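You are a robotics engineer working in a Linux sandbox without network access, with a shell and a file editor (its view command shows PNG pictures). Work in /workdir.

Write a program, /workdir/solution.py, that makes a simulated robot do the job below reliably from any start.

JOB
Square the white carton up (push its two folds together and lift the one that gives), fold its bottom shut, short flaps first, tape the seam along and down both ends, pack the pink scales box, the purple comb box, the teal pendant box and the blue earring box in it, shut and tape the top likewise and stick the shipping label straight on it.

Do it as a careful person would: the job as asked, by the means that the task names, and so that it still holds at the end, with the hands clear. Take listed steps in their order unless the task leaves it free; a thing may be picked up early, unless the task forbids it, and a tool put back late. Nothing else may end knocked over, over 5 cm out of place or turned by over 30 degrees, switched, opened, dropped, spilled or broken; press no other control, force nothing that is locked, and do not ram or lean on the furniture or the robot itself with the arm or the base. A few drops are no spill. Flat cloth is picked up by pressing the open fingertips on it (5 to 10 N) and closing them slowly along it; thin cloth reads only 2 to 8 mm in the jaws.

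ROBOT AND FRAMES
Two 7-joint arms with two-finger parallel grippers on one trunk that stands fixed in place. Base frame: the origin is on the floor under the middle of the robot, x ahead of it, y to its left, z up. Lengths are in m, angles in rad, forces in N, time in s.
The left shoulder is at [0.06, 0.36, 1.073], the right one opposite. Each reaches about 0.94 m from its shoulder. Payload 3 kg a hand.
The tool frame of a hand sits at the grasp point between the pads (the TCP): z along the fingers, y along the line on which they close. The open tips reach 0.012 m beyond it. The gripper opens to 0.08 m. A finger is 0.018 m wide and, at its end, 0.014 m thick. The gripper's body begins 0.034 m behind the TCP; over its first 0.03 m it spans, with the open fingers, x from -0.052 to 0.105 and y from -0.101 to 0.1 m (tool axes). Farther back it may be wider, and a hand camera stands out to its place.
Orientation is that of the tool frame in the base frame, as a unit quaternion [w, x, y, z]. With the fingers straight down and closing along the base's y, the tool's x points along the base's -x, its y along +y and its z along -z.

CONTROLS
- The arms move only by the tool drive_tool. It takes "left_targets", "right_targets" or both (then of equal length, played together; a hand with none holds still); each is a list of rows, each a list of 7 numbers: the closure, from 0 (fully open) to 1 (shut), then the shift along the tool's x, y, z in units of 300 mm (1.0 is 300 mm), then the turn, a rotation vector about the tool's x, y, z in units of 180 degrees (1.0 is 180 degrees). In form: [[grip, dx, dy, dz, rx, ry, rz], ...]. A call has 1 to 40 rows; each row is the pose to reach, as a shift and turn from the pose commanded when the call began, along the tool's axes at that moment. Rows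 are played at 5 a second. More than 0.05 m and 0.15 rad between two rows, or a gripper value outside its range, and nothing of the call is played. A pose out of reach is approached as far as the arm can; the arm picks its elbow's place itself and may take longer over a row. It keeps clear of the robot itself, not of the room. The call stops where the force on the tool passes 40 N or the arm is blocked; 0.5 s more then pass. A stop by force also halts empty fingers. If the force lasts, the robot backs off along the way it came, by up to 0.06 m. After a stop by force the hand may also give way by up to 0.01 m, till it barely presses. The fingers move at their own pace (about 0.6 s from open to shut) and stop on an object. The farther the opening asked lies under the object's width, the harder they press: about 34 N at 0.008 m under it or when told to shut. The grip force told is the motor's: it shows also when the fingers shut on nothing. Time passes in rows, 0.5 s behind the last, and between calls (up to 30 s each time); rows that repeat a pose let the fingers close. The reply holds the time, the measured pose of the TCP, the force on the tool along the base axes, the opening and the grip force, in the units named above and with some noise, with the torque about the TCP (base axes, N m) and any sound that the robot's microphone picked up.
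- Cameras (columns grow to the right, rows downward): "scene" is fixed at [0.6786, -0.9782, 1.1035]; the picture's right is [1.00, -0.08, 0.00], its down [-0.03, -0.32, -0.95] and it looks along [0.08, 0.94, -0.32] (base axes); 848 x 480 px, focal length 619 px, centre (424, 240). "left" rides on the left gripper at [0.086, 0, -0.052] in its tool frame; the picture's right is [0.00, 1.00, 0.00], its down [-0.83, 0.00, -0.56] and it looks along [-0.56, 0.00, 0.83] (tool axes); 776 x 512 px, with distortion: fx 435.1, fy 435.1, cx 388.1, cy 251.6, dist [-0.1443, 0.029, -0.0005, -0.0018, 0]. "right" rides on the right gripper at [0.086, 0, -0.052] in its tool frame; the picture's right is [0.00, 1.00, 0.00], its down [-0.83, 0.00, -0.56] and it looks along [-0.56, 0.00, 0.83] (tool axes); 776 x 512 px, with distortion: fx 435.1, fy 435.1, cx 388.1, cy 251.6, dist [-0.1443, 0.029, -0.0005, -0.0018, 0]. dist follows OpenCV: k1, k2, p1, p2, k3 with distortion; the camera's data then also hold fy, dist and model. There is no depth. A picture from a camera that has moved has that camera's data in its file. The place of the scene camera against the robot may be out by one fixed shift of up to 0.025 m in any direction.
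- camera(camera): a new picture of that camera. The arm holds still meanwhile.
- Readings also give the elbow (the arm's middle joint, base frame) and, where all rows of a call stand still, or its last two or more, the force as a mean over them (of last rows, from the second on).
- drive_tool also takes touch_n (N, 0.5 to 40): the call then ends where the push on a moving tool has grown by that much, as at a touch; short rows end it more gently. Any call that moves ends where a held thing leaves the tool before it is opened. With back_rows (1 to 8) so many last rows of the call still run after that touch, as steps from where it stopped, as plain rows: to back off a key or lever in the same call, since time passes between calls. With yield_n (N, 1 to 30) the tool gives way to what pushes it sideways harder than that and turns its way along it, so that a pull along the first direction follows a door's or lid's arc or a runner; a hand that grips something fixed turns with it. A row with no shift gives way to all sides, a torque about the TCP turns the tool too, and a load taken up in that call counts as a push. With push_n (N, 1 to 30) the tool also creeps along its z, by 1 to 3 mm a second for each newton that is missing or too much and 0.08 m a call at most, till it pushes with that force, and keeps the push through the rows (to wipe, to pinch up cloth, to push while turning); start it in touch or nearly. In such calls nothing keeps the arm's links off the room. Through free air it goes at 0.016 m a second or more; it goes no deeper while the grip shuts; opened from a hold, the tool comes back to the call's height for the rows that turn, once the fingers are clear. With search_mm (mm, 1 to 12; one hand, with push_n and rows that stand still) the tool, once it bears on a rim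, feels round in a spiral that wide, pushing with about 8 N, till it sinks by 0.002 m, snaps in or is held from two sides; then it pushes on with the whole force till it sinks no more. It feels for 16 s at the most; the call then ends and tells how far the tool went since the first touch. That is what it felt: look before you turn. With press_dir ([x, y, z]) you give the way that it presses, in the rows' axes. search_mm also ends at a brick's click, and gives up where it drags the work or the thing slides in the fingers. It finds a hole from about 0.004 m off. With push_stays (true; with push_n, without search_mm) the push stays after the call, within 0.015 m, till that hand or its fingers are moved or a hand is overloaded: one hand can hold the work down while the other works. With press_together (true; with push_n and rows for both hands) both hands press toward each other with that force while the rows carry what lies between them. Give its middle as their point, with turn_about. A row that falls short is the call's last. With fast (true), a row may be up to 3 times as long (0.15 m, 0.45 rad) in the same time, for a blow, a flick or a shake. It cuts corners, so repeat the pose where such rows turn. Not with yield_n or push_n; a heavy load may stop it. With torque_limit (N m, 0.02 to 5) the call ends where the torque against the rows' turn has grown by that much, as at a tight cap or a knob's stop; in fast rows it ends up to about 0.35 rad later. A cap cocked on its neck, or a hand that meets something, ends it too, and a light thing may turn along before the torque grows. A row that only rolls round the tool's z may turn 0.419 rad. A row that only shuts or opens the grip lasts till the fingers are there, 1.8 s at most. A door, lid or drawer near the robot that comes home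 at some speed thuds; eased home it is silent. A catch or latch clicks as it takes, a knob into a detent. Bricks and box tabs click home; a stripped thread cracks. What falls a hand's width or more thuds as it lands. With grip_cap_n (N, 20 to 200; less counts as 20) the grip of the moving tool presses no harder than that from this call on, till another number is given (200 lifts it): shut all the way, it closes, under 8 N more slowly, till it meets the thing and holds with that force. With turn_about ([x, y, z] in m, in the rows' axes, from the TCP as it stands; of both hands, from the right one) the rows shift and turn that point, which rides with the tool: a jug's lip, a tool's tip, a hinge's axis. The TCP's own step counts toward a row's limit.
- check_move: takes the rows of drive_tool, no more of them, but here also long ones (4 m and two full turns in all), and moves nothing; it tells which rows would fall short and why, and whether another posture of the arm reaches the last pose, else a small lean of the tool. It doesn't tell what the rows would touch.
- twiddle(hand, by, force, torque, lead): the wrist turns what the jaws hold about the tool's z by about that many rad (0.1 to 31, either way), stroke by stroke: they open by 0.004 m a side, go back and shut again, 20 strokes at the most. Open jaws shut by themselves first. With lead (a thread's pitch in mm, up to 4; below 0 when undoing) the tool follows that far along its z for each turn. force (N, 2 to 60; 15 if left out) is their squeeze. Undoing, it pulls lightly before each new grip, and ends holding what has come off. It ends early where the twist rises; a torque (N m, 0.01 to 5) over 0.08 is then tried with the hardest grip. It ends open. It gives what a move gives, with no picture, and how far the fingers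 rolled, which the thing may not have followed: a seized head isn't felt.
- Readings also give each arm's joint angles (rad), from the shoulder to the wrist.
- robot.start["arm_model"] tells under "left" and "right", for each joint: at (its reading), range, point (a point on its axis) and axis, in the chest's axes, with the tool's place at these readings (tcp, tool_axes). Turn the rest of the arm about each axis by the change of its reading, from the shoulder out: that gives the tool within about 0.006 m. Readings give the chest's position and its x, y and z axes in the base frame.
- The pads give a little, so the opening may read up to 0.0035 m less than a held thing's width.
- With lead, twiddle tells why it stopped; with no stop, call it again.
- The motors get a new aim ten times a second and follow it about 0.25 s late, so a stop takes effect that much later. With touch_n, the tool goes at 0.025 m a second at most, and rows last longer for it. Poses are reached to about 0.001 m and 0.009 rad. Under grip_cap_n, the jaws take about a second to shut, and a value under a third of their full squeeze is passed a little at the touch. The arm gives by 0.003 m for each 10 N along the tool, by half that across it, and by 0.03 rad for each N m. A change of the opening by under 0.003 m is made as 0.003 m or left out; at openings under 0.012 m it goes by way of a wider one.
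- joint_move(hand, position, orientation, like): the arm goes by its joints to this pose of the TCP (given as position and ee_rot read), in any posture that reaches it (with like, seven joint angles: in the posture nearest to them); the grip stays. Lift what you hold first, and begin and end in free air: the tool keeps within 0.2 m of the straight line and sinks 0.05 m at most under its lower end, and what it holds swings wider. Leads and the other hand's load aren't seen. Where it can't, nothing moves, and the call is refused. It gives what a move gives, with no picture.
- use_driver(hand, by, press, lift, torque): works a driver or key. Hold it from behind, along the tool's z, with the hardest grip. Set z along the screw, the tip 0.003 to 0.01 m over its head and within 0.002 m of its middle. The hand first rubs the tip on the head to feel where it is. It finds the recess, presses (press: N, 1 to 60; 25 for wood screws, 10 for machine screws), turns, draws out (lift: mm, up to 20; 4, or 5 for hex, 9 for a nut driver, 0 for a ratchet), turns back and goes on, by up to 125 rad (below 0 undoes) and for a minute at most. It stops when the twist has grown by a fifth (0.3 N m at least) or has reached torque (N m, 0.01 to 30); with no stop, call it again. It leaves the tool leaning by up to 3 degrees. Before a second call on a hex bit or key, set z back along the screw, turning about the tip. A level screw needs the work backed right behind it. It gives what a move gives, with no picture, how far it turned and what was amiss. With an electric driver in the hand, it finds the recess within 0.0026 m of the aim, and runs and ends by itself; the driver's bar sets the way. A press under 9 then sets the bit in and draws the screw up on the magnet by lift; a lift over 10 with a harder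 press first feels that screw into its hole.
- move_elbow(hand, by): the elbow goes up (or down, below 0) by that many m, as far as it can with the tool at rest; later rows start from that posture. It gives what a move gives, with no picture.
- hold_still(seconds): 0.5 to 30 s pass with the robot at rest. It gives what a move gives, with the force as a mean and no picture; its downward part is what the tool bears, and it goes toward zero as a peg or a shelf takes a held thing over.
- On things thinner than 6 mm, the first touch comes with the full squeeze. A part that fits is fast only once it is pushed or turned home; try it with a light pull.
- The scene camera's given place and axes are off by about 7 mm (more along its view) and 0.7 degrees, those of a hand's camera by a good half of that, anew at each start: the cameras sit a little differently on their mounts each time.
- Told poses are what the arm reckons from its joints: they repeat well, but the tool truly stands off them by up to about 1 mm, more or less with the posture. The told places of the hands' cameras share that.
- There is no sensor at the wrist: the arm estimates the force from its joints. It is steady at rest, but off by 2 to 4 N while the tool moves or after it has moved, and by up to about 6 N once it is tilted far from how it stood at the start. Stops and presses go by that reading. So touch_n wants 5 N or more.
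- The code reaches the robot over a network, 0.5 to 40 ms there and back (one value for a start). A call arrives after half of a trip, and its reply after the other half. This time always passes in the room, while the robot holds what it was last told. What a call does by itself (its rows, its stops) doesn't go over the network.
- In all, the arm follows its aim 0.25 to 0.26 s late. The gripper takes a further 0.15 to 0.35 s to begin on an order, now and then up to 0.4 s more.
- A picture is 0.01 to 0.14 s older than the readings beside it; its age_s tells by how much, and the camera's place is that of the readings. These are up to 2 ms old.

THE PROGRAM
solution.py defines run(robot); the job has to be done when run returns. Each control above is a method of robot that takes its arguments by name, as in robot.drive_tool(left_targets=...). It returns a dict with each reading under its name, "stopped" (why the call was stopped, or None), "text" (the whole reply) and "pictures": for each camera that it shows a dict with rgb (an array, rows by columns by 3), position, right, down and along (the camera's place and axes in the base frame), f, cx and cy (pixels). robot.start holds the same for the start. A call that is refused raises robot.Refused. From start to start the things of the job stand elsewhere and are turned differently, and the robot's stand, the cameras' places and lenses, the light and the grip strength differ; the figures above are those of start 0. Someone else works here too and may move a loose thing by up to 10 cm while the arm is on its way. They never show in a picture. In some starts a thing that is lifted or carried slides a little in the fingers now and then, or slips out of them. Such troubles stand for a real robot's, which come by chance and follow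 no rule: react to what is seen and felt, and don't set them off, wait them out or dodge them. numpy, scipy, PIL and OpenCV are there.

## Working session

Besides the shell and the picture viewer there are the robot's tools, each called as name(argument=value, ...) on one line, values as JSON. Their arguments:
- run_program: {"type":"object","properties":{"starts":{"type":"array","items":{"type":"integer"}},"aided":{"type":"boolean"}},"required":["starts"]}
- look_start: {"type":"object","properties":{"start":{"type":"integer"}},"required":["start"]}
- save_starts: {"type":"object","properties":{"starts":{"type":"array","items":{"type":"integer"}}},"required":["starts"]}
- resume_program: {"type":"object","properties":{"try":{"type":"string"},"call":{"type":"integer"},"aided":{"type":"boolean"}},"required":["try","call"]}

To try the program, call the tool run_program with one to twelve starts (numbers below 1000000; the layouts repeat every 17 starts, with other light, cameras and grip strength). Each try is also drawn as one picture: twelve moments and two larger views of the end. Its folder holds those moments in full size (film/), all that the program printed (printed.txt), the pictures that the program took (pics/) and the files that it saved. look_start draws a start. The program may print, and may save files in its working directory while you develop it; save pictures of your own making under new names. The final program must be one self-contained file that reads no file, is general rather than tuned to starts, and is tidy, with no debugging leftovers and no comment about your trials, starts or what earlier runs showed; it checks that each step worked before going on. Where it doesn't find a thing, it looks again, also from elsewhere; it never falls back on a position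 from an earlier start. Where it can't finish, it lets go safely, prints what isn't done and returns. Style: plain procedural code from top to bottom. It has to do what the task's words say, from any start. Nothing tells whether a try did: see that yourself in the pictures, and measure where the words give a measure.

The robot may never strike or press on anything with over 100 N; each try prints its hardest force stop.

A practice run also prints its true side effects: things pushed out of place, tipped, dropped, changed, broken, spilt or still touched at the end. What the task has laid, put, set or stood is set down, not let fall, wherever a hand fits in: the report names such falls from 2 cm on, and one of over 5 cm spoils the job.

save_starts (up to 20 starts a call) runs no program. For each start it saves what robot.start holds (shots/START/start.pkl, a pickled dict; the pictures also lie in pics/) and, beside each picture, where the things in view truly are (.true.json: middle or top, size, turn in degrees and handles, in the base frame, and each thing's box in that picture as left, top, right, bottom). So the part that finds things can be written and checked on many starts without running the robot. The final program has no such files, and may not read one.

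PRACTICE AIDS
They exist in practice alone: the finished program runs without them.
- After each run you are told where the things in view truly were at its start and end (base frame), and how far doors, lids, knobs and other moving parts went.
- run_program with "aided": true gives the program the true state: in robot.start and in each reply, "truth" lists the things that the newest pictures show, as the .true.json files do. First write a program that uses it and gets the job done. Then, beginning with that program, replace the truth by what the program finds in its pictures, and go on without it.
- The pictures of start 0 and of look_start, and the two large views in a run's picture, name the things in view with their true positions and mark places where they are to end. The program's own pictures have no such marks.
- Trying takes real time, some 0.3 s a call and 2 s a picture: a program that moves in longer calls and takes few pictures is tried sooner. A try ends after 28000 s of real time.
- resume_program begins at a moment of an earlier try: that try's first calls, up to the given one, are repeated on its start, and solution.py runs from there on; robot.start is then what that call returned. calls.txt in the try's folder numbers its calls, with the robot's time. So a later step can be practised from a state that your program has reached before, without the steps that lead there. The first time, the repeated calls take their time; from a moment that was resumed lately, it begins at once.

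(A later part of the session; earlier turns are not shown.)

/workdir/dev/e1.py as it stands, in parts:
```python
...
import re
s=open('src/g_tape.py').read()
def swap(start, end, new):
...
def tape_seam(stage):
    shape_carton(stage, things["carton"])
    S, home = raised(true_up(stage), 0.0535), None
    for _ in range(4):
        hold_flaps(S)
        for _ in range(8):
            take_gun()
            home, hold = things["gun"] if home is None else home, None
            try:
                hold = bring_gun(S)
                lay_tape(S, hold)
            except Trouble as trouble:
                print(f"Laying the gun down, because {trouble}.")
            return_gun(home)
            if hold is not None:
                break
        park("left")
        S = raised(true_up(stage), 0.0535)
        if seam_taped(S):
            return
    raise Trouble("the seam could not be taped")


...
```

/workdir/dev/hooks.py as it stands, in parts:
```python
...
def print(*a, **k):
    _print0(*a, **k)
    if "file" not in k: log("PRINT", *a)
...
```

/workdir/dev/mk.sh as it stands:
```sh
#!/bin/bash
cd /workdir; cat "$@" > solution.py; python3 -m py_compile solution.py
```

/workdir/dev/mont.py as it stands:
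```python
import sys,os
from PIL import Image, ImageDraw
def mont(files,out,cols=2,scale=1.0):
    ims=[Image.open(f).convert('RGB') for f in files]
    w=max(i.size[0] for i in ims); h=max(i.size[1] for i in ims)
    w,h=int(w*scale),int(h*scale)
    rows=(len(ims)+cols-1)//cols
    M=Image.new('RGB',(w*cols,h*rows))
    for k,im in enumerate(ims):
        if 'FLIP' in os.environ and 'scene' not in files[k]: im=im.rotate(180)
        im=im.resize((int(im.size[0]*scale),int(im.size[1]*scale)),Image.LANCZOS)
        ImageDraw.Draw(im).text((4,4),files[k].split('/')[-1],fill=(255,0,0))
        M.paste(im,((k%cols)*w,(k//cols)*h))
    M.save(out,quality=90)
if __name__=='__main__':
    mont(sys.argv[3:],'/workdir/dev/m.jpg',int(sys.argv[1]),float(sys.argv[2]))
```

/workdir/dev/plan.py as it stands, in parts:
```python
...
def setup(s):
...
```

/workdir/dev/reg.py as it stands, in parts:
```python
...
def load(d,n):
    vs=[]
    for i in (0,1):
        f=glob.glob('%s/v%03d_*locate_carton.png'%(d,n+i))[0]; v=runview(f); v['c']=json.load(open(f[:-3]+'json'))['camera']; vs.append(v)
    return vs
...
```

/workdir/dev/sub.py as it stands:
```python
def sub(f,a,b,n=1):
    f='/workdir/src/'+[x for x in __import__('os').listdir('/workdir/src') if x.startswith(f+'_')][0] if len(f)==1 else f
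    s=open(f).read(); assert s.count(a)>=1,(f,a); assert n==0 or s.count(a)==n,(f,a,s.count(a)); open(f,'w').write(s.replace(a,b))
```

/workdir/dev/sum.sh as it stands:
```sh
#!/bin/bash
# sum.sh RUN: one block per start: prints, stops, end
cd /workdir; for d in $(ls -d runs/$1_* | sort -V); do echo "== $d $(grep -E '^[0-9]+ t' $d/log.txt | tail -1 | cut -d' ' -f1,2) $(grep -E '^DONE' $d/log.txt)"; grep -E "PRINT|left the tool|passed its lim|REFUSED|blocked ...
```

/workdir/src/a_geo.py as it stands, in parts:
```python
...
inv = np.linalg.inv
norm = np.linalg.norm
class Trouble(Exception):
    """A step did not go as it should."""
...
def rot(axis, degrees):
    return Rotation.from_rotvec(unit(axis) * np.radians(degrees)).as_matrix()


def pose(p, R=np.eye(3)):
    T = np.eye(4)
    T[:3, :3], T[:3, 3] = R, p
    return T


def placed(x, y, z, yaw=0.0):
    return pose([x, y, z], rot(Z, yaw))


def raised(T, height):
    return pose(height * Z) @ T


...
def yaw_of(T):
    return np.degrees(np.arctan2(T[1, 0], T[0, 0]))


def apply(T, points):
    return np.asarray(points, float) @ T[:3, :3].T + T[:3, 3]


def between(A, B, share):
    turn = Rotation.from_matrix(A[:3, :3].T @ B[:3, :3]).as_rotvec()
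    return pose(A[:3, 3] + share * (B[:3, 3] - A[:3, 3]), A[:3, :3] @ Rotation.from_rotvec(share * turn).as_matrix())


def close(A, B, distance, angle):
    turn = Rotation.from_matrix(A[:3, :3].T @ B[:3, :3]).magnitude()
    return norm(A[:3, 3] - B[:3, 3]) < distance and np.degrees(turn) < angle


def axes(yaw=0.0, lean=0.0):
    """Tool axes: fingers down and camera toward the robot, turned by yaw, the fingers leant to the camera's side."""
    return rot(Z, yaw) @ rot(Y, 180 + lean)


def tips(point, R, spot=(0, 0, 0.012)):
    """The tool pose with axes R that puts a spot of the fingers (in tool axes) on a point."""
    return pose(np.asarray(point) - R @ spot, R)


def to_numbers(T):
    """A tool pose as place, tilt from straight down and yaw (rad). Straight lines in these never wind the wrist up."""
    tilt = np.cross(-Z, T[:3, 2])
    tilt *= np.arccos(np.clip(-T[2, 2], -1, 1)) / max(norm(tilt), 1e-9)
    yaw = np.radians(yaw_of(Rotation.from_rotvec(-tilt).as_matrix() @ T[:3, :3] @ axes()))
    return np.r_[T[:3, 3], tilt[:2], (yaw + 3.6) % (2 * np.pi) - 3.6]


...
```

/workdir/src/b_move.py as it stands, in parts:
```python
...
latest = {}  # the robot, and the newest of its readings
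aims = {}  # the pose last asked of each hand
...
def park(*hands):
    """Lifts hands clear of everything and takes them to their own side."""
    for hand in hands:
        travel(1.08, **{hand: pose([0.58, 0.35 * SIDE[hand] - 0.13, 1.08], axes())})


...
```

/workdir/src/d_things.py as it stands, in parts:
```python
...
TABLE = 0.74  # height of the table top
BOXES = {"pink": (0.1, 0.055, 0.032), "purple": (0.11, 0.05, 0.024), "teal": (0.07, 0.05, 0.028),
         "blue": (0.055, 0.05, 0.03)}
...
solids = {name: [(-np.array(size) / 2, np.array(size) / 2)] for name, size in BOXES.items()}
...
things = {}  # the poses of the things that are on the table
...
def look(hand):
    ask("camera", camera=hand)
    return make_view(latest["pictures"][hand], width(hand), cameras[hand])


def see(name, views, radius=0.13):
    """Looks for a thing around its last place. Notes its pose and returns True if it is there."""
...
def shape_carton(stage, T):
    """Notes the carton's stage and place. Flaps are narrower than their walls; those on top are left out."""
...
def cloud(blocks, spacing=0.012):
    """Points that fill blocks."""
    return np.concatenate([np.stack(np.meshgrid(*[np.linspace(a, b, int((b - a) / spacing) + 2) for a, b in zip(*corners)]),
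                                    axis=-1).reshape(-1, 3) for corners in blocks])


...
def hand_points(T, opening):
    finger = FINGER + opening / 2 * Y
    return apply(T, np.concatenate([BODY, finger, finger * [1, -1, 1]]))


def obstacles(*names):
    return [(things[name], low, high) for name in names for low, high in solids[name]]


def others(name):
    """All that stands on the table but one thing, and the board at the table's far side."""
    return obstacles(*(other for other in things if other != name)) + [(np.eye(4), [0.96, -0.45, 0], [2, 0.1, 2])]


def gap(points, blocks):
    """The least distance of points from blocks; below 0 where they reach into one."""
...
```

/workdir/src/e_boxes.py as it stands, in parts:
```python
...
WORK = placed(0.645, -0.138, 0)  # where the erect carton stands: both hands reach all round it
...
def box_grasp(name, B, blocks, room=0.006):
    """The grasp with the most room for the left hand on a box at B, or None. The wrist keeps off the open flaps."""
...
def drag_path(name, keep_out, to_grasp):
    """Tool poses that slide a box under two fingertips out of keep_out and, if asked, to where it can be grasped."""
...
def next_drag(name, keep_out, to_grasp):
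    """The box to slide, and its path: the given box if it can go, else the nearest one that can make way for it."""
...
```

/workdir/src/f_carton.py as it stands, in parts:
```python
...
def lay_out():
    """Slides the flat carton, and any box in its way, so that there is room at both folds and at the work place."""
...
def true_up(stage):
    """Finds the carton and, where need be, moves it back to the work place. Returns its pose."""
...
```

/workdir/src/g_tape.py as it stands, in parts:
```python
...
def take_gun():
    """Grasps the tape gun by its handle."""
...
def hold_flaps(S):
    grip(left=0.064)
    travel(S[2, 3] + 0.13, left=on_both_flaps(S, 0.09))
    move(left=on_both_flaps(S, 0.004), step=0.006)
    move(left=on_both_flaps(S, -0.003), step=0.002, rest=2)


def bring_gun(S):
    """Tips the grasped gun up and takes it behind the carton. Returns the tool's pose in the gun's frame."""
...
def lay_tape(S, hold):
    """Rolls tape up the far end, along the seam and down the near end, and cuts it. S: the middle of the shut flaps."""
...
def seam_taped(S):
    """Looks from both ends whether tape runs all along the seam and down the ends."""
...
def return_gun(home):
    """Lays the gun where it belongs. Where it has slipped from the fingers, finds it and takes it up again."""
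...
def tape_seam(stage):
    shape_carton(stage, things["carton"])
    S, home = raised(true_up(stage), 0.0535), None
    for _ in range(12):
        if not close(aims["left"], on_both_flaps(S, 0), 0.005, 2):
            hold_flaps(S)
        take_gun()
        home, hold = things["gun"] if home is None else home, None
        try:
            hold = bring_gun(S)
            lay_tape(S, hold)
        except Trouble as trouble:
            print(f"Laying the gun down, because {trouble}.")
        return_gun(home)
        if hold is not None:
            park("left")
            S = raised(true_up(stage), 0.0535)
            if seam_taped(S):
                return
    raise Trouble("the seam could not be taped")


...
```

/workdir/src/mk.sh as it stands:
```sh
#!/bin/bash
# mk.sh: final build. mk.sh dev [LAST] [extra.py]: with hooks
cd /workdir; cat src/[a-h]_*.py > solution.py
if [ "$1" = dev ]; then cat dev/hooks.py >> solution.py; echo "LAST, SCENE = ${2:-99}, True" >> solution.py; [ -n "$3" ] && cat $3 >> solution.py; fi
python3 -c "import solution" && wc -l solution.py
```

```bash
cd /workdir && dev/sum.sh 084; echo; tail -16 runs/084_start20/log.txt | grep -v "pic v" | cut -c1-200 | sed -E 's/C\[[^;]*;? ?//' | grep -v "= $"; echo; grep -B22 -A14 "passed its" runs/084_start0/log.txt | grep -v "pic v" | cut -c1-170 | sed -E 's/C\[[^;]*;? ?//' | grep -v "= $" | head -50
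```

```text
== runs/084_start0 551 t1164 DONE real 1190
      1 183 t392 return_gun/put_gun_back:993 stops so far: 1, the hardest at 40 N stopped in row 23 (right hand): the force on the tool passed its limit at 40 N (the readings are
      1 PRINT The tape gun is not back yet, because the arm stopped: stopped in row 23 (right hand): the force on the tool passed its limit at 40 N (the readings are from after t
== runs/084_start2 477 t1028 DONE real 1049
== runs/084_start6 480 t1027 DONE real 1088
== runs/084_start8 481 t1025 DONE real 1084
== runs/084_start9 499 t1068 DONE real 1068
      1 249 t537 stow_box/travel:198 heard: thud stopped in row 19 (left hand): the held thing left the tool
      1 420 t888 return_gun/withdraw_gun:1041 stopped in row 25 (right hand): the held thing left the tool
      1 PRINT The tape gun is not back yet, because a held thing slipped out of the fingers.
== runs/084_start15 255 t551 
      1 PRINT TROUBLE pack the boxes there is no room to take the purple box
== runs/084_start20 423 t875 
      1 381 t795 tape_seam/bring_gun:1028 stopped in row 24 (right hand): the held thing left the tool
      1 PRINT Laying the gun down, because a held thing slipped out of the fingers.
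  File "solution.py", line 158, in move
    paths[hand] += [to_pose(q) for q in np.linspace(a, b, int(rows + 1.999) + (rows < 0.001))[1:]]
                                                          ~~~^^^^^^^^^^^^^^
ValueError: cannot convert float NaN to integer
== runs/084_start25 471 t1024 DONE real 1083

     = gun[.871 -.45 .769] y11.0 t0
   handle [ -2.   0. -12.] 0.134 plate 10 [-48.  17.   6.]
419 t860 tape_seam/bring_gun:1025 r[826, -476, 793] F[-3, 2, -4] T-0.02 w22.0 e-40,116
     = gun[.87 -.45 .786] y11.0 t7
420 t868 tape_seam/bring_gun:1028 r[723, -429, 958] F[-3, 2, -2] T-0.07 w22.0 e-44,125
     = gun[.741 -.438 .905] y-89.0 t72
421 t870 tape_seam/bring_gun:1028 r[724, -435, 964] F[-4, 1, -2] T-0.01 w22.0 e-48,121
     = gun[.741 -.423 .912] y92.0 t95
   handle [-1.  0. -5.] 0.22 plate 15 [-50.  18.  18.]
423 t875 tape_seam/bring_gun:1028 r[810, -137, 982] F[-2, 0, -1] T0.04 w22.0 e-36,118
     = gun[.834 -.163 .886] y-83.0 t63
   handle [nan nan nan] nan plate nan [-99.  18. -15.]

171 t368 roll_on_end/roll:1052 r[372, -148, 1030] F[-10, -1, -7] T1.02 w22.2 e-33,140
     = gun[.421 -.145 1.018] y3.0 t90
172 t370 roll_on_end/roll:1052 r[372, -148, 1019] F[-9, -2, -6] T1.13 w22.3 e-33,140 heard: rip
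     = gun[.421 -.144 1.007] y3.0 t90
173 t371 roll_on_end/roll:1052 r[372, -148, 1008] F[-9, 0, -6] T0.98 w22.3 e-33,140
     = gun[.421 -.145 .996] y3.0 t90
174 t373 lay_tape/roll:1052 r[400, -147, 1032] F[-7, 0, -8] T0.83 w22.6 e-33,140
     = gun[.446 -.144 1.01] y3.0 t90
175 t375 lay_tape/roll:1052 r[414, -147, 1041] F[-9, -2, -7] T0.98 w22.6 e-34,140 heard: snap
     = gun[.458 -.144 1.015] y3.0 t90
176 t375 return_gun/grip:169 r[414, -147, 1041] F[-9, -2, -6] T0.96 w22.6 e-34,140
177 t377 return_gun/withdraw_gun:1039 r[399, -145, 1058] F[-3, -2, -9] T0.03 w22.6 e-33,140
     = gun[.443 -.142 1.034] y3.0 t90
179 t381 return_gun/withdraw_gun:1040 r[722, -435, 965] F[-3, -1, -7] T-0.03 w22.0 e-49,121
     = gun[.739 -.435 .917] y-130.0 t90
     = gun[.739 -.434 .917] y-129.0 t90
181 t387 return_gun/withdraw_gun:1041 r[713, -436, 794] F[0, -1, -7] T0.00 w22.0 e-32,125
     = gun[.738 -.481 .792] y-80.0 t0
183 t392 return_gun/put_gun_back:993 r[802, -564, 800] F[-1, 0, -3] T-0.05 w21.4 e-44,118 stops so far: 1, the hardest at 40 N stopped in row 23 (right hand): the force o
     = gun[.844 -.546 .769] y-6.0 t0
PRINT The tape gun is not back yet, because the arm stopped: stopped in row 23 (right hand): the force on the tool passed its limit at 40 N (the readings are from after t
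184 t393 return_gun/grip:169 r[802, -564, 799] F[-1, -1, -1] T-0.07 w0.0 e-44,118 stops so far: 1, the hardest at 40 N
     = gun[.844 -.548 .769] y-5.0 t0
185 t394 return_gun/grip:169 r[802, -564, 799] F[0, 0, -1] T0.03 w49.6 e-44,118 stops so far: 1, the hardest at 40 N
     = gun[.844 -.547 .769] y-6.0 t0
186 t395 tape_seam/return_gun:1134 r[796, -564, 849] F[1, 0, -4] T0.05 w49.6 e-44,121 stops so far: 1, the hardest at 40 N
187 t400 park/travel:198 l[581, 221, 1084] F[-1, -3, 1] T-0.21 w80.0 e36,139 stops so far: 1, the hardest at 40 N
188 t401 travel/settle:177 l[579, 220, 1080] F[0, -2, 0] T0.06 w80.0 e35,139 stops so far: 1, the hardest at 40 N
189 t405 park/travel:198 r[579, -480, 1079] F[1, -1, -2] T0.08 w49.6 e-37,139 stops so far: 1, the hardest at 40 N
190 t406 travel/settle:177 r[580, -480, 1080] F[0, 0, -2] T-0.03 w49.6 e-37,139 stops so far: 1, the hardest at 40 N
191 t408 locate/travel:198 r[740, -550, 1079] F[-2, 0, 0] T-0.17 w49.6 e-42,131 stops so far: 1, the hardest at 40 N
   see gun True 0.81 [ 0.8458 -0.5466] -5.9 err [2 0 0] 0 0.6s
```

```bash
cd /workdir && awk '/STEP 5/{f=1} f' runs/084_start15/log.txt | grep -E "see |drag|TROUBLE" | cut -c1-150 | tail -30; python3 dev/mont.py 2 0.8 $(ls runs/084_start20/v*see_handle.png | tail -2) runs/084_start15/v*left_trouble.png runs/084_start15/v*scene_trouble.png
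```

```text
   see pink True 1.00 [0.6211 0.0915] -108.3 err [ 0 -2  0] -0 0.3s
   see purple True 1.00 [0.7701 0.0649] -99.3 err [ 2 -3  0] -0 0.3s
   see teal True 1.00 [0.6036 0.2472] -91.6 err [ 1 -2  0] -1 0.3s
   see blue True 0.81 [0.6997 0.2063] 20.7 err [ 2 -2  0] 3 0.3s
220 t482 drag_box/grip:169 l[602, 92, 981] F[0, 1, 1] T0.09 w20.1 e21,134
   see pink True 1.00 [0.6212 0.0916] -107.9 err [ 0 -2  0] 0 0.3s
223 t486 pick_box/drag_box:614 l[621, 92, 794] F[0, 0, 1] T-0.04 w20.1 e15,125
224 t488 pick_box/drag_box:615 l[620, 91, 784] F[0, 0, 0] T0.14 w20.1 e15,124 TOUCH
225 t492 pick_box/drag_box:617 l[622, 92, 784] F[-1, 0, 6] T0.14 w20.4 e16,125
226 t493 pick_box/drag_box:619 l[621, 92, 832] F[0, 1, -1] T-0.09 w20.1 e17,128
   see pink True 1.00 [0.6232 0.0919] -113.3 err [ 0 -2  0] -0 0.3s
   see pink True 1.00 [0.6221 0.0917] -113.0 err [-1 -2  0] 0 0.4s
   see purple True 1.00 [0.7684 0.0655] -98.8 err [ 0 -3  0] 0 0.3s
   see teal False 0.00 [0.6036 0.2472] -91.6 err [ 1 -2  0] -1 0.1s
   see blue True 0.58 [0.6979 0.2048] 17.3 err [ 0 -3  0] -1 0.3s
247 t537 drag_box/grip:169 l[740, 65, 979] F[0, 0, 0] T0.00 w22.1 e19,124
   see blue True 1.00 [0.6992 0.207 ] 18.9 err [ 1 -1  0] 1 0.3s
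251 t542 pick_box/drag_box:614 l[699, 207, 792] F[-1, 0, 2] T0.09 w19.0 e19,123
252 t544 pick_box/drag_box:615 l[700, 206, 782] F[0, 2, 1] T-0.02 w19.0 e19,122 TOUCH
253 t549 pick_box/drag_box:617 l[699, 287, 782] F[1, -1, 7] T0.09 w19.0 e22,123
254 t550 pick_box/drag_box:619 l[698, 288, 830] F[1, 2, -1] T0.26 w19.0 e23,126
   see blue True 0.86 [0.697  0.2857] 16.6 err [-1 -2  0] -1 0.2s
TROUBLE there is no room to take the purple box [('pack_boxes', 693), ('pick_box', 641), ('next_drag', 594)]
PRINT TROUBLE pack the boxes there is no room to take the purple box
```

View /workdir/dev/m.jpg

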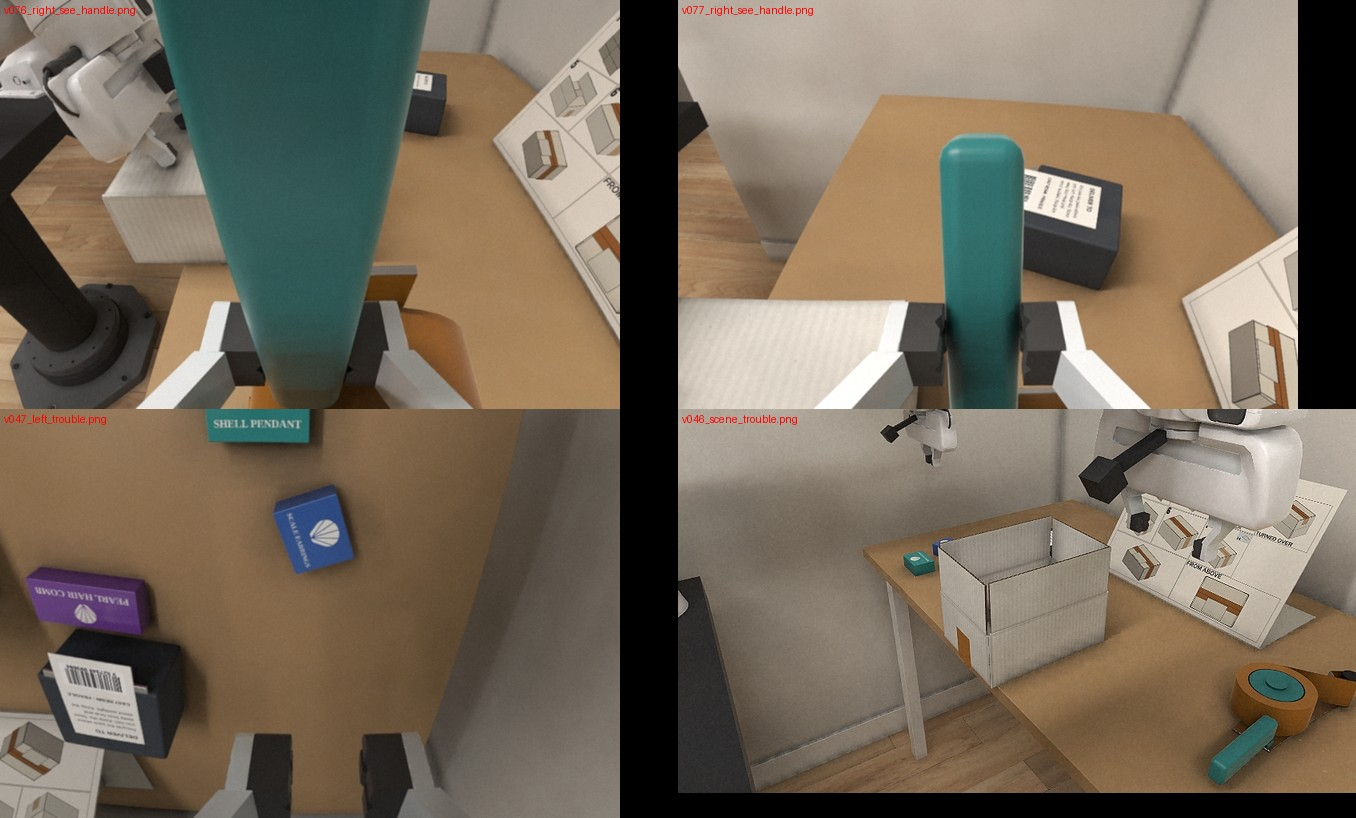

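```bash
cd /workdir && cat > dev/t5.py <<'E'
exec(open('/workdir/dev/vt.py').read())
j=json.load(open(glob.glob('runs/084_start15/v*left_trouble.json')[0])); things.update({k:np.array(v) for k,v in j['things'].items()})
latest['chest position']=np.array([0,0,1.073]); shape_carton('open',things['carton'])
for k,T in things.items(): print(k,T[:3,3],round(yaw_of(T)))
name='purple'; B=things[name]; length,_,height=BOXES[name]
for lean,tilt in ((0,0),(-15,0),(20,0),(-30,0),(0,-15),(0,15),(-25,-15),(-25,15)):
  for end in (0,-1,1):
    o=[]
    for yaw in (0,-30,30,-60,60,-90,-120):
        T=tips(apply(B,[end*(length/2-0.022),0,height/2]),axes(yaw,lean)@rot(X,tilt),(-0.009*np.sign(lean),0.024*np.sign(tilt),0.012)); P=hand_points(T,0.02)
        g={k:gap(P,obstacles(k)) for k in things if k!=name}; g['table']=P[:,2].min()-TABLE; k=min(g,key=g.get); o.append('%s%4d'%(k[0],g[k]*1000))
    print(lean,tilt,end,*o)
print(gap(apply(B,cloud(solids[name])),others(name)))
E
python3 dev/t5.py; sed -n 1,60p dev/plan.py
```

```text
carton [ 0.6405 -0.1377  0.792 ] 0
gun [ 0.7969 -0.5175  0.769 ] 6
label [0.8444 0.0798 0.815 ] -10
purple [0.7684 0.0655 0.752 ] -99
teal [0.6036 0.2472 0.754 ] -92
blue [0.697  0.2857 0.755 ] 17
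0 0 0 l  -1 l  -4 l  -4 l  -4 l  -4 l  -4 l  -4
0 0 -1 l  -1 l  -1 l  -4 l  -4 l  -4 l  -4 l  -4
0 0 1 c -20 c -19 l   2 l  -4 c -19 l  -4 l  -6
-15 0 0 l   2 l  -2 l  -1 l  -8 l  -5 l -10 l -10
-15 0 -1 l   0 l  -1 l  -3 l  -3 l -10 l -10 l -10
-15 0 1 c -20 c -17 c  -1 l -10 c -27 l -10 l -10
20 0 0 l  -2 l -13 l -11 l -13 l -13 l -13 l  -3
20 0 -1 l  -3 l  -5 l -13 l -13 l -13 l -13 l -10
20 0 1 c -15 c -23 l  -2 c -18 l -12 c  -9 c  -8
-30 0 0 l   9 l   0 c  -8 l  -9 c -17 l -19 l -19
-30 0 -1 l   6 l   5 l  -1 l  -1 l -11 l -13 l -19
-30 0 1 c -20 c  -9 c -25 l -14 c -36 l -19 l -15
0 -15 0 l  -2 l  -2 l  -6 l  -2 l -26 l  -8 l  -8
0 -15 -1 l  -2 l  -2 l -22 l  -2 l -26 l  -8 l  -7
0 -15 1 c -25 c -23 l   2 l  -3 c -18 l  -8 l  -2
0 15 0 l  -2 l -10 l  -2 l -26 l  -8 l -26 l -26
0 15 -1 l  -2 l  -2 l  -2 l -23 l  -7 l -26 l -26
0 15 1 c -25 c -26 l   2 l -26 c -25 l -26 l  -7
-25 -15 0 l   4 l   0 l   0 l  -2 l -15 l  -5 l -11
-25 -15 -1 l  -1 l   5 l -12 l  -1 l -27 l  -4 l -10
-25 -15 1 c -25 c  -6 c -22 l  -2 c -33 l  -6 l -20
-25 15 0 c   4 l  -5 c  -3 l -23 l  -5 l -36 l -31
-25 15 -1 l   8 l  -1 l  -1 l -12 l  -4 l -27 l -36
-25 15 1 c -28 c -12 c -25 l -23 c -37 l -36 l -14
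0.01620196096643775
from vt import *
NM={"pink": "pink scales box", "purple": "purple comb box", "teal": "teal pendant box", "blue": "blue earring box", "gun": "teal tape gun", "label": "shipping label"}
import vt
latest['chest position']=np.array([0,0,1.073])
def setup(s):
    T={}
    for k in (s,s+17,s+34):
        if k<37: T={**truthof(k),**T}
    things.clear(); c=T['white carton']; shape_carton('flat',placed(*c['centre'],c['yaw']+90)@pose([0,-.085,0]))
    for k,n in NM.items():
        if n in T: things[k]=placed(*T[n]['centre'],T[n]['yaw']+90*(k=='label'))
    G=pickle.load(open('dev/guns.pkl','rb')) if os.path.exists('dev/guns.pkl') else {}
    if s not in G:
        best=(None,0)
        for k in (s,s+17):
            r=search([shot(k,'right')],models['gun'],np.array([.78,-.52,TABLE+.029]),0.14,np.arange(-27,28,9),0.008)
            if r[1]>best[1]: best=r
        G[s]=best; pickle.dump(G,open('dev/guns.pkl','wb'))
    things['gun']=G[s][0]
def fake(name,path):
    a=things[name]; things[name]=path[-1]@inv(path[0])@a; print('  drag',name,a[:2,3].round(2),'->',things[name][:2,3].round(2),'%.0f'%(yaw_of(things[name])-yaw_of(a)),'%.1fs'%(time.time()-t0))
vt.drag_box=fake
class Done(Exception): pass
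def g(*a,**k): raise Done
vt.grip=g
if __name__=='__main__':
  for s in (map(int,sys.argv[1:]) if sys.argv[1:] else range(17)):
    setup(s); t0=time.time(); print('layout',s,'carton',things['carton'][:2,3].round(3),'label',things['label'][:2,3].round(2),round(yaw_of(things['label'])),'gun',things['gun'][:2,3].round(2))
    try:
        try: lay_out()
        except Done as e:
            tb=e.__traceback__
            while tb.tb_frame.f_code.co_name!='lay_out': tb=tb.tb_next
            L=tb.tb_frame.f_locals; print('  goal',L['goal'][:2,3],'worth %.3f'%L['worth'](L['goal']))
        shape_carton('open',WORK); print('  --')
        for n in BOXES:
            for i in range(8):
                if box_grasp(n,things[n],others(n)) is not None: break
                fake(*next_drag(n,[],True))
            else: print('  LOOP',n)
            del things[n]
    except Trouble as e: print('  TROUBLE',e)
```

```bash
cd /workdir && awk '/STEP 2/{f=1} !f' runs/084_start15/log.txt | grep -E "see (pink|purple)|drag_box:61[579]|purple\[" | sed -E 's/C\[[^;]*;? ?//' | cut -c1-150 | head -40; grep -c . dev/plan.py; python3 dev/plan.py 15
```

```text
     = pink[.603 .039 .756] y-85.0 t0; purple[.676 .067 .752] y-91.0 t0; teal[.603 .249 .754] y89.0 t0; blue[.698 .208 .755] y18.0 t0; gun[.797 -.518 
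   see pink True 0.98 [0.6037 0.0366] -85.6 err [ 1 -2  0] -1 0.6s
   see purple True 0.95 [0.6767 0.0651] -90.6 err [ 1 -2  0] 0 0.5s
     = purple[.734 .068 .752] y-97.0 t0
     = purple[.735 .068 .752] y-97.0 t0
   see purple True 0.98 [0.736  0.0671] -97.7 err [ 1 -1  0] -1 0.3s
     = purple[.768 .068 .752] y-99.0 t0
   see pink True 1.00 [0.6036 0.038 ] -85.5 err [ 1 -1  0] -0 0.3s
15 t30 clear_boxes/drag_box:615 l[603, 38, 785] F[0, 0, 1] T-0.07 w19.7 e26,126 TOUCH
16 t34 clear_boxes/drag_box:617 l[624, 98, 785] F[0, -1, 4] T-0.17 w19.7 e30,127
17 t35 clear_boxes/drag_box:619 l[623, 98, 832] F[0, 1, -1] T0.10 w19.7 e30,129
   see pink True 1.00 [0.6216 0.0916] -108.4 err [ 1 -2  0] -0 0.3s
42
layout 15 carton [ 0.751 -0.249] label [0.84 0.08] -11 gun [ 0.8  -0.52]
  drag purple [0.68 0.07] -> [0.76 0.07] 0 2.6s
  drag pink [0.6  0.04] -> [0.62 0.08] -30 3.1s
  goal [ 0.645 -0.235] worth 0.014
  --
  drag purple [0.76 0.07] -> [0.7  0.11] 60 3.9s
```

```bash
cd /workdir && awk '/STEP 1/{f=1} /STEP 2/{f=0} f' runs/084_start15/log.txt | grep -v "pic v" | sed -E 's/C\[[^;]*;? ?//' | grep -v "= $" | cut -c1-150 | head -24
```

```text
#### STEP 1 square the carton up at call 6 t4 real 32
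8 t17 drag_box/grip:169 l[620, 120, 1080] F[0, 1, -1] T0.07 w19.7 e31,137
9 t21 hover/travel:198 l[681, 35, 818] F[0, 0, -1] T0.10 w19.7 e23,125
     = purple[.734 .068 .752] y-97.0 t0
     = purple[.735 .068 .752] y-97.0 t0
   see purple True 0.98 [0.736  0.0671] -97.7 err [ 1 -1  0] -1 0.3s
11 t22 drag_box/grip:169 l[681, 35, 818] F[0, 0, -1] T0.11 w19.7 e23,125
     = purple[.768 .068 .752] y-99.0 t0
12 t26 hover/travel:198 l[603, 37, 824] F[1, 2, -1] T0.04 w19.7 e26,128
   see pink True 1.00 [0.6036 0.038 ] -85.5 err [ 1 -1  0] -0 0.3s
14 t28 clear_boxes/drag_box:614 l[604, 39, 794] F[0, 0, 1] T0.04 w19.7 e26,127
15 t30 clear_boxes/drag_box:615 l[603, 38, 785] F[0, 0, 1] T-0.07 w19.7 e26,126 TOUCH
16 t34 clear_boxes/drag_box:617 l[624, 98, 785] F[0, -1, 4] T-0.17 w19.7 e30,127
     = pink[.621 .093 .756] y-108.0 t0
17 t35 clear_boxes/drag_box:619 l[623, 98, 832] F[0, 1, -1] T0.10 w19.7 e30,129
     = pink[.621 .094 .756] y-108.0 t0
18 t38 locate/travel:198 l[603, 98, 980] F[1, 0, 0] T0.19 w19.7 e31,136
   see pink True 1.00 [0.6216 0.0916] -108.4 err [ 1 -2  0] -0 0.3s
20 t40 lay_out/grip:169 l[604, 98, 980] F[1, 0, 0] T0.18 w3.4 e31,136 r[620, -260, 1080] F[0, -2, 0] T-0.03 w3.1 e-34,138
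21 t43 lay_out/travel:198 l[708, -97, 839] F[1, 0, 0] T0.24 w3.4 e18,118 r[748, -405, 840] F[0, 1, 0] T-0.03 w3.1 e-37,127
22 t46 press_folds/lay_out:746 l[708, -97, 777] F[1, 0, -1] T0.11 w3.4 e18,114
23 t48 press_folds/lay_out:747 l[708, -98, 765] F[1, 0, 0] T0.00 w3.4 e18,113 TOUCH
24 t52 press_folds/lay_out:746 r[747, -405, 778] F[0, 1, 2] T0.01 w3.1 e-37,124
25 t54 press_folds/lay_out:747 r[748, -405, 769] F[0, 1, 2] T0.03 w3.1 e-37,123 TOUCH
```

```bash
cd /workdir && PYTHONPATH=dev python3 - <<'E'
from sub import sub
sub('e', '''    if see(name, [look(hand)]):
        return close(before, things[name], 0.008, 8)''', '''    if see(name, [look(hand)]) and close(before, things[name], 0.02, 20):
        return close(before, things[name], 0.008, 8)''')
sub('g', '''    widths = (patches == patches[250, 388]).sum(1)
''', '''    widths = (patches == patches[250, 388]).sum(1)
    if not widths[0] or not patches[250, 388]:
        raise Trouble("the gun has slid in the fingers")
''')
E
cat > dev/mc.py <<'E'
import sys; sys.path.insert(0,'/workdir/dev')
from plan import *
import plan
rng=np.random.default_rng(0); st={}
def disturb(name):
    if name!=st['who']: return False
    st['who']=None
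    for _ in range(200):
        a,d=rng.uniform(0,2*np.pi),rng.uniform(.05,.1); B=things[name]; T=placed(B[0,3]+d*np.cos(a),B[1,3]+d*np.sin(a),B[2,3],yaw_of(B)+rng.uniform(-15,15))
        bl=[b for b in others(name) if not (b[0] is things['label'] and b[1][2]>-0.01)]
        if all(gap(apply(between(B,T,s),cloud(solids[name])),bl)>0.002 for s in (.3,.6,1)) and T[0,3]>0.58 and T[0,3]<0.9 and T[1,3]<0.43:
            things[name]=T; st['log'].append('moved %s %s'%(name,T[:2,3].round(3))); return True
    return False
def fake(name,path):
    if disturb(name): return
    a=things[name]; T=path[-1]@inv(path[0])@a; things[name]=placed(*(T[:2,3]+rng.normal(0,.002,2)),T[2,3],yaw_of(a)+(yaw_of(T)-yaw_of(a)+180)%360*0+((yaw_of(T)-yaw_of(a)+180)%360-180)*rng.uniform(.6,1)); st['log'].append('drag %s %s'%(name,things[name][:2,3].round(3))); st['n']+=1
vt.drag_box=fake
def trial(s,seed):
    global rng; rng=np.random.default_rng([s,seed]); setup(s); st.update(who=list(BOXES)[seed%4],log=[],n=0)
    try: lay_out()
    except Done: pass
    shape_carton('open',WORK@placed(*rng.normal(0,.003,2),0))
    for n in BOXES:
        for i in range(10):
            if box_grasp(n,things[n],others(n)) is None: fake(*next_drag(n,[],True))
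            elif not disturb(n): break
        else: raise Trouble('loop '+n)
        del things[n]
if __name__=='__main__':
  part=int(sys.argv[1]); N=int(sys.argv[2]); bad=tot=drags=0; t00=time.time()
  for s in range(17):
    for seed in range(N):
        if (s+seed)%2!=part: continue
        tot+=1
        try: trial(s,seed)
        except Trouble as e:
            bad+=1; print(s,seed,e,st['log'],flush=True); pickle.dump((dict(things),dict(solids)),open('dev/mc_%d_%d.pkl'%(s,seed),'wb'))
        drags+=st['n']
  print('bad',bad,'of',tot,'drags',drags,'time %.0f'%(time.time()-t00))
E
export OMP_NUM_THREADS=1 OPENBLAS_NUM_THREADS=1; (timeout 570 python3 dev/mc.py 0 12 & timeout 570 python3 dev/mc.py 1 12; wait) 2>&1 | cut -c1-330
```

```text
1 5 there is no room to take the purple box ['moved purple [0.807 0.007]']
10 4 there is no room to take the pink box ['moved pink [0.584 0.094]', 'drag pink [0.605 0.114]']
bad 2 of 102 drags 252 time 277
bad 0 of 102 drags 248 time 286
```

```bash
cd /workdir && cat > dev/t6.py <<'E'
exec(open('/workdir/dev/vt.py').read())
latest['chest position']=np.array([0,0,1.073])
j=json.load(open(glob.glob('runs/084_start15/v*left_trouble.json')[0]))
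cases=[('purple',{k:np.array(v) for k,v in j['things'].items()})]+[(n,pickle.load(open('dev/mc_%s.pkl'%f,'rb'))[0]) for n,f in (('purple','1_5'),('pink','10_4'))]
for name,th in cases:
    things.clear(); things.update(th); shape_carton('open',things['carton']); print({k:(T[:2,3].round(3).tolist(),round(yaw_of(T))) for k,T in things.items() if k!='gun'})
    for i in range(5):
        if box_grasp(name,things[name],others(name)) is not None: print('  grasp'); break
        t0=time.time()
        try: n,path=next_drag(name,[],True)
        except Trouble as e: print('  ',e,'%.0fs'%(time.time()-t0)); break
        a=things[n]; things[n]=path[-1]@inv(path[0])@a; print('  drag',n,things[n][:2,3].round(3),round(yaw_of(things[n])),np.degrees(to_numbers(path[0])[3:]).round(),'%.0fs'%(time.time()-t0))
E
python3 dev/t6.py; grep -n "spots = " -A4 src/e_boxes.py | head -12
```

```text
{'carton': ([0.641, -0.138], 0), 'label': ([0.844, 0.08], -10), 'purple': ([0.768, 0.065], -99), 'teal': ([0.604, 0.247], -92), 'blue': ([0.697, 0.286], 17)}
   there is no room to take the purple box 3s
{'carton': ([0.646, -0.139], 0), 'purple': ([0.807, 0.007], -132), 'teal': ([0.657, 0.129], 80), 'blue': ([0.901, 0.206], -23), 'label': ([0.899, 0.033], 5)}
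   there is no room to take the purple box 2s
{'carton': ([0.647, -0.138], 0), 'pink': ([0.605, 0.114], -59), 'purple': ([0.713, 0.068], 89), 'teal': ([0.66, 0.181], -173), 'blue': ([0.76, 0.23], 73), 'label': ([0.83, 0.07], 0)}
   there is no room to take the pink box 3s
38:    spots = [(tilt, tips(apply(B, [end * (length / 2 - 0.022), 0, height / 2]), axes(yaw, lean) @ rot(X, tilt),
39-                         (-0.009 * np.sign(lean), 0.024 * np.sign(tilt), 0.012)))
40-             for lean, tilt in ((0, 0), (-15, 0), (20, 0), (-30, 0), (0, -15), (0, 15), (-25, -15), (-25, 15))
41-             for end in (0, -1, 1) for yaw in (0, -30, 30, -60, 60, -90, -120)]
42:    spots = [(tilt, T) for tilt, T in spots if is_free(T) and is_free(raised(T, 0.05))]
43-    shifts = np.arange(-0.2, 0.201, 0.02)
44-    changes = sorted(((dx, dy, turn) for dx in shifts for dy in shifts for turn in range(-60, 61, 30)),
45-                     key=lambda change: np.hypot(*change[:2]) + abs(change[2]) / 1500)
46-    room = min(0.005, gap(apply(B, outline), blocks) - 0.001)
--
161:    spots = apply(K, cloud([([-0.11, -0.075, 0], [0.11, 0.075, 0])], 0.005))
162-    return np.nansum(sample(look("left"), name, spots) > 0.5) > 30
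```

```bash
cd /workdir && cp src/e_boxes.py dev/e_boxes.bak && PYTHONPATH=dev python3 - <<'E'
from sub import sub
sub('e', '''    spots = [(tilt, tips(apply(B, [end * (length / 2 - 0.022), 0, height / 2]), axes(yaw, lean) @ rot(X, tilt),
                         (-0.009 * np.sign(lean), 0.024 * np.sign(tilt), 0.012)))
             for lean, tilt in ((0, 0), (-15, 0), (20, 0), (-30, 0), (0, -15), (0, 15), (-25, -15), (-25, 15))
             for end in (0, -1, 1) for yaw in (0, -30, 30, -60, 60, -90, -120)]
''', '''    spots = [(tilt, tips(apply(B, [end * (length / 2 - 0.022), across, height / 2]), axes(yaw, lean) @ rot(X, tilt),
                         (-0.009 * np.sign(lean), 0.024 * np.sign(tilt), 0.012)))
             for across in (0, -0.012, 0.012)
             for lean, tilt in ((0, 0), (-15, 0), (20, 0), (-30, 0), (0, -15), (0, 15), (-25, -15), (-25, 15), (40, 0))
             for end in (0, -1, 1) for yaw in (0, -30, 30, -60, 60, -90, -120, -150)]
''')
sub('e', '''    around = [(pose(things[name][:3, 3]), [-0.11, -0.2, -1], [0.11, 0.16, 0.005])]
    for other in sorted(set(BOXES) & set(things) - {name}, key=lambda other: norm((things[other] - things[name])[:2, 3])):
        path = gap(apply(things[other], cloud(solids[other])), around) < 0 and drag_path(other, keep_out + around, False)
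        if path:
            return other, path
''', '''    for size in (1, 0.7):
        around = [(pose(things[name][:3, 3]), size * np.array([-0.11, -0.2, -1]), size * np.array([0.11, 0.16, 0.005]))]
        for other in sorted(set(BOXES) & set(things) - {name}, key=lambda other: norm((things[other] - things[name])[:2, 3])):
            path = gap(apply(things[other], cloud(solids[other])), around) < 0 and drag_path(other, keep_out + around, False)
            if path:
                return other, path
''')
E
python3 dev/t6.py
```

```text
{'carton': ([0.641, -0.138], 0), 'label': ([0.844, 0.08], -10), 'purple': ([0.768, 0.065], -99), 'teal': ([0.604, 0.247], -92), 'blue': ([0.697, 0.286], 17)}
  drag purple [0.668 0.125] -99 [ -0. -30.   0.] 1s
  grasp
{'carton': ([0.646, -0.139], 0), 'purple': ([0.807, 0.007], -132), 'teal': ([0.657, 0.129], 80), 'blue': ([0.901, 0.206], -23), 'label': ([0.899, 0.033], 5)}
   there is no room to take the purple box 2s
{'carton': ([0.647, -0.138], 0), 'pink': ([0.605, 0.114], -59), 'purple': ([0.713, 0.068], 89), 'teal': ([0.66, 0.181], -173), 'blue': ([0.76, 0.23], 73), 'label': ([0.83, 0.07], 0)}
  drag teal [0.66  0.281] -173 [ 0. -0.  0.] 9s
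  drag pink [0.625 0.154] -59 [-0. -0.  0.] 2s
  grasp
```

```bash
cd /workdir && awk '/STEP 7/{f=1} f' runs/084_start20/log.txt | grep -v "pic v" | cut -c1-150 | sed -E 's/ (Bb|Bt|fb|lb|lw|rb|rt|lt|ft)=[0-9]+//g' | awk '/^[0-9]/{last=$1" "$3} /= C/{c=$2" "$3" "$4" "$5; if(c!=p) print last, c; p=c} /carton seen|PRINT/{print}' | head -30;  awk '/STEP 7/{f=1} f' runs/084_start20/log.txt | grep -A4 -B6 "left the tool" | cut -c1-190
```

```text
361 locate_carton/travel:198 C[.644 -.052 .792] y1.0
   carton seen [ 0.6419 -0.1394] 0.9
PRINT Laying the gun down, because a held thing slipped out of the fingers.
423 tape_seam/bring_gun:1028 C[.638 -.046 .792] y5.0
378 t788 take_gun/grip:169 r[823, -476, 769] F[-3, 1, 5] T-0.02 w22.0 e-40,115
     = gun[.867 -.451 .769] y10.0 t0
   pic v066_right_see_handle
   handle [ -2.   0. -12.] 0.133 plate 11 [-47.  17.   6.]
380 t789 tape_seam/bring_gun:1025 r[824, -477, 793] F[1, 0, -1] T0.08 w22.0 e-40,117
     = gun[.867 -.452 .786] y10.0 t7
381 t795 tape_seam/bring_gun:1028 r[717, -430, 834] F[-3, -1, 1] T-0.45 w0.0 e-34,126 stopped in row 24 (right hand): the held thing left the tool; the commanded pose is now the measured one
     = C[.644 -.052 .792] y1.0 t90 Bb=90 Bt=84 fb=90 ft=85 lt=93 lw=91; gun[.732 -.483 .769] y-77.0 t0
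PRINT Laying the gun down, because a held thing slipped out of the fingers.
382 t795 return_gun/grip:169 r[717, -430, 834] F[-3, -1, 1] T-0.43 w0.0 e-34,126
383 t797 return_gun/grip:169 r[717, -430, 834] F[-2, -1, 2] T-0.39 w49.7 e-34,126
```

```bash
cd /workdir && PYTHONPATH=dev python3 - <<'E'
from sub import sub
s=open('src/g_tape.py').read(); a=s.index('    for _ in range(12):\n        if not close(aims["left"], on_both'); b=s.index('    raise Trouble("the seam could not be taped")')
s=s[:a]+'''    for _ in range(8):
        hold_flaps(S)
        take_gun()
        home = things["gun"] if home is None else home
        try:
            lay_tape(S, bring_gun(S))
        except Trouble as trouble:
            print(f"Laying the gun down, because {trouble}.")
        return_gun(home)
        park("left")
        S = raised(true_up(stage), 0.0535)
        if seam_taped(S):
            return
'''+s[b:]
open('src/g_tape.py','w').write(s)
E
src/mk.sh dev
```

```text
1366 solution.py
```

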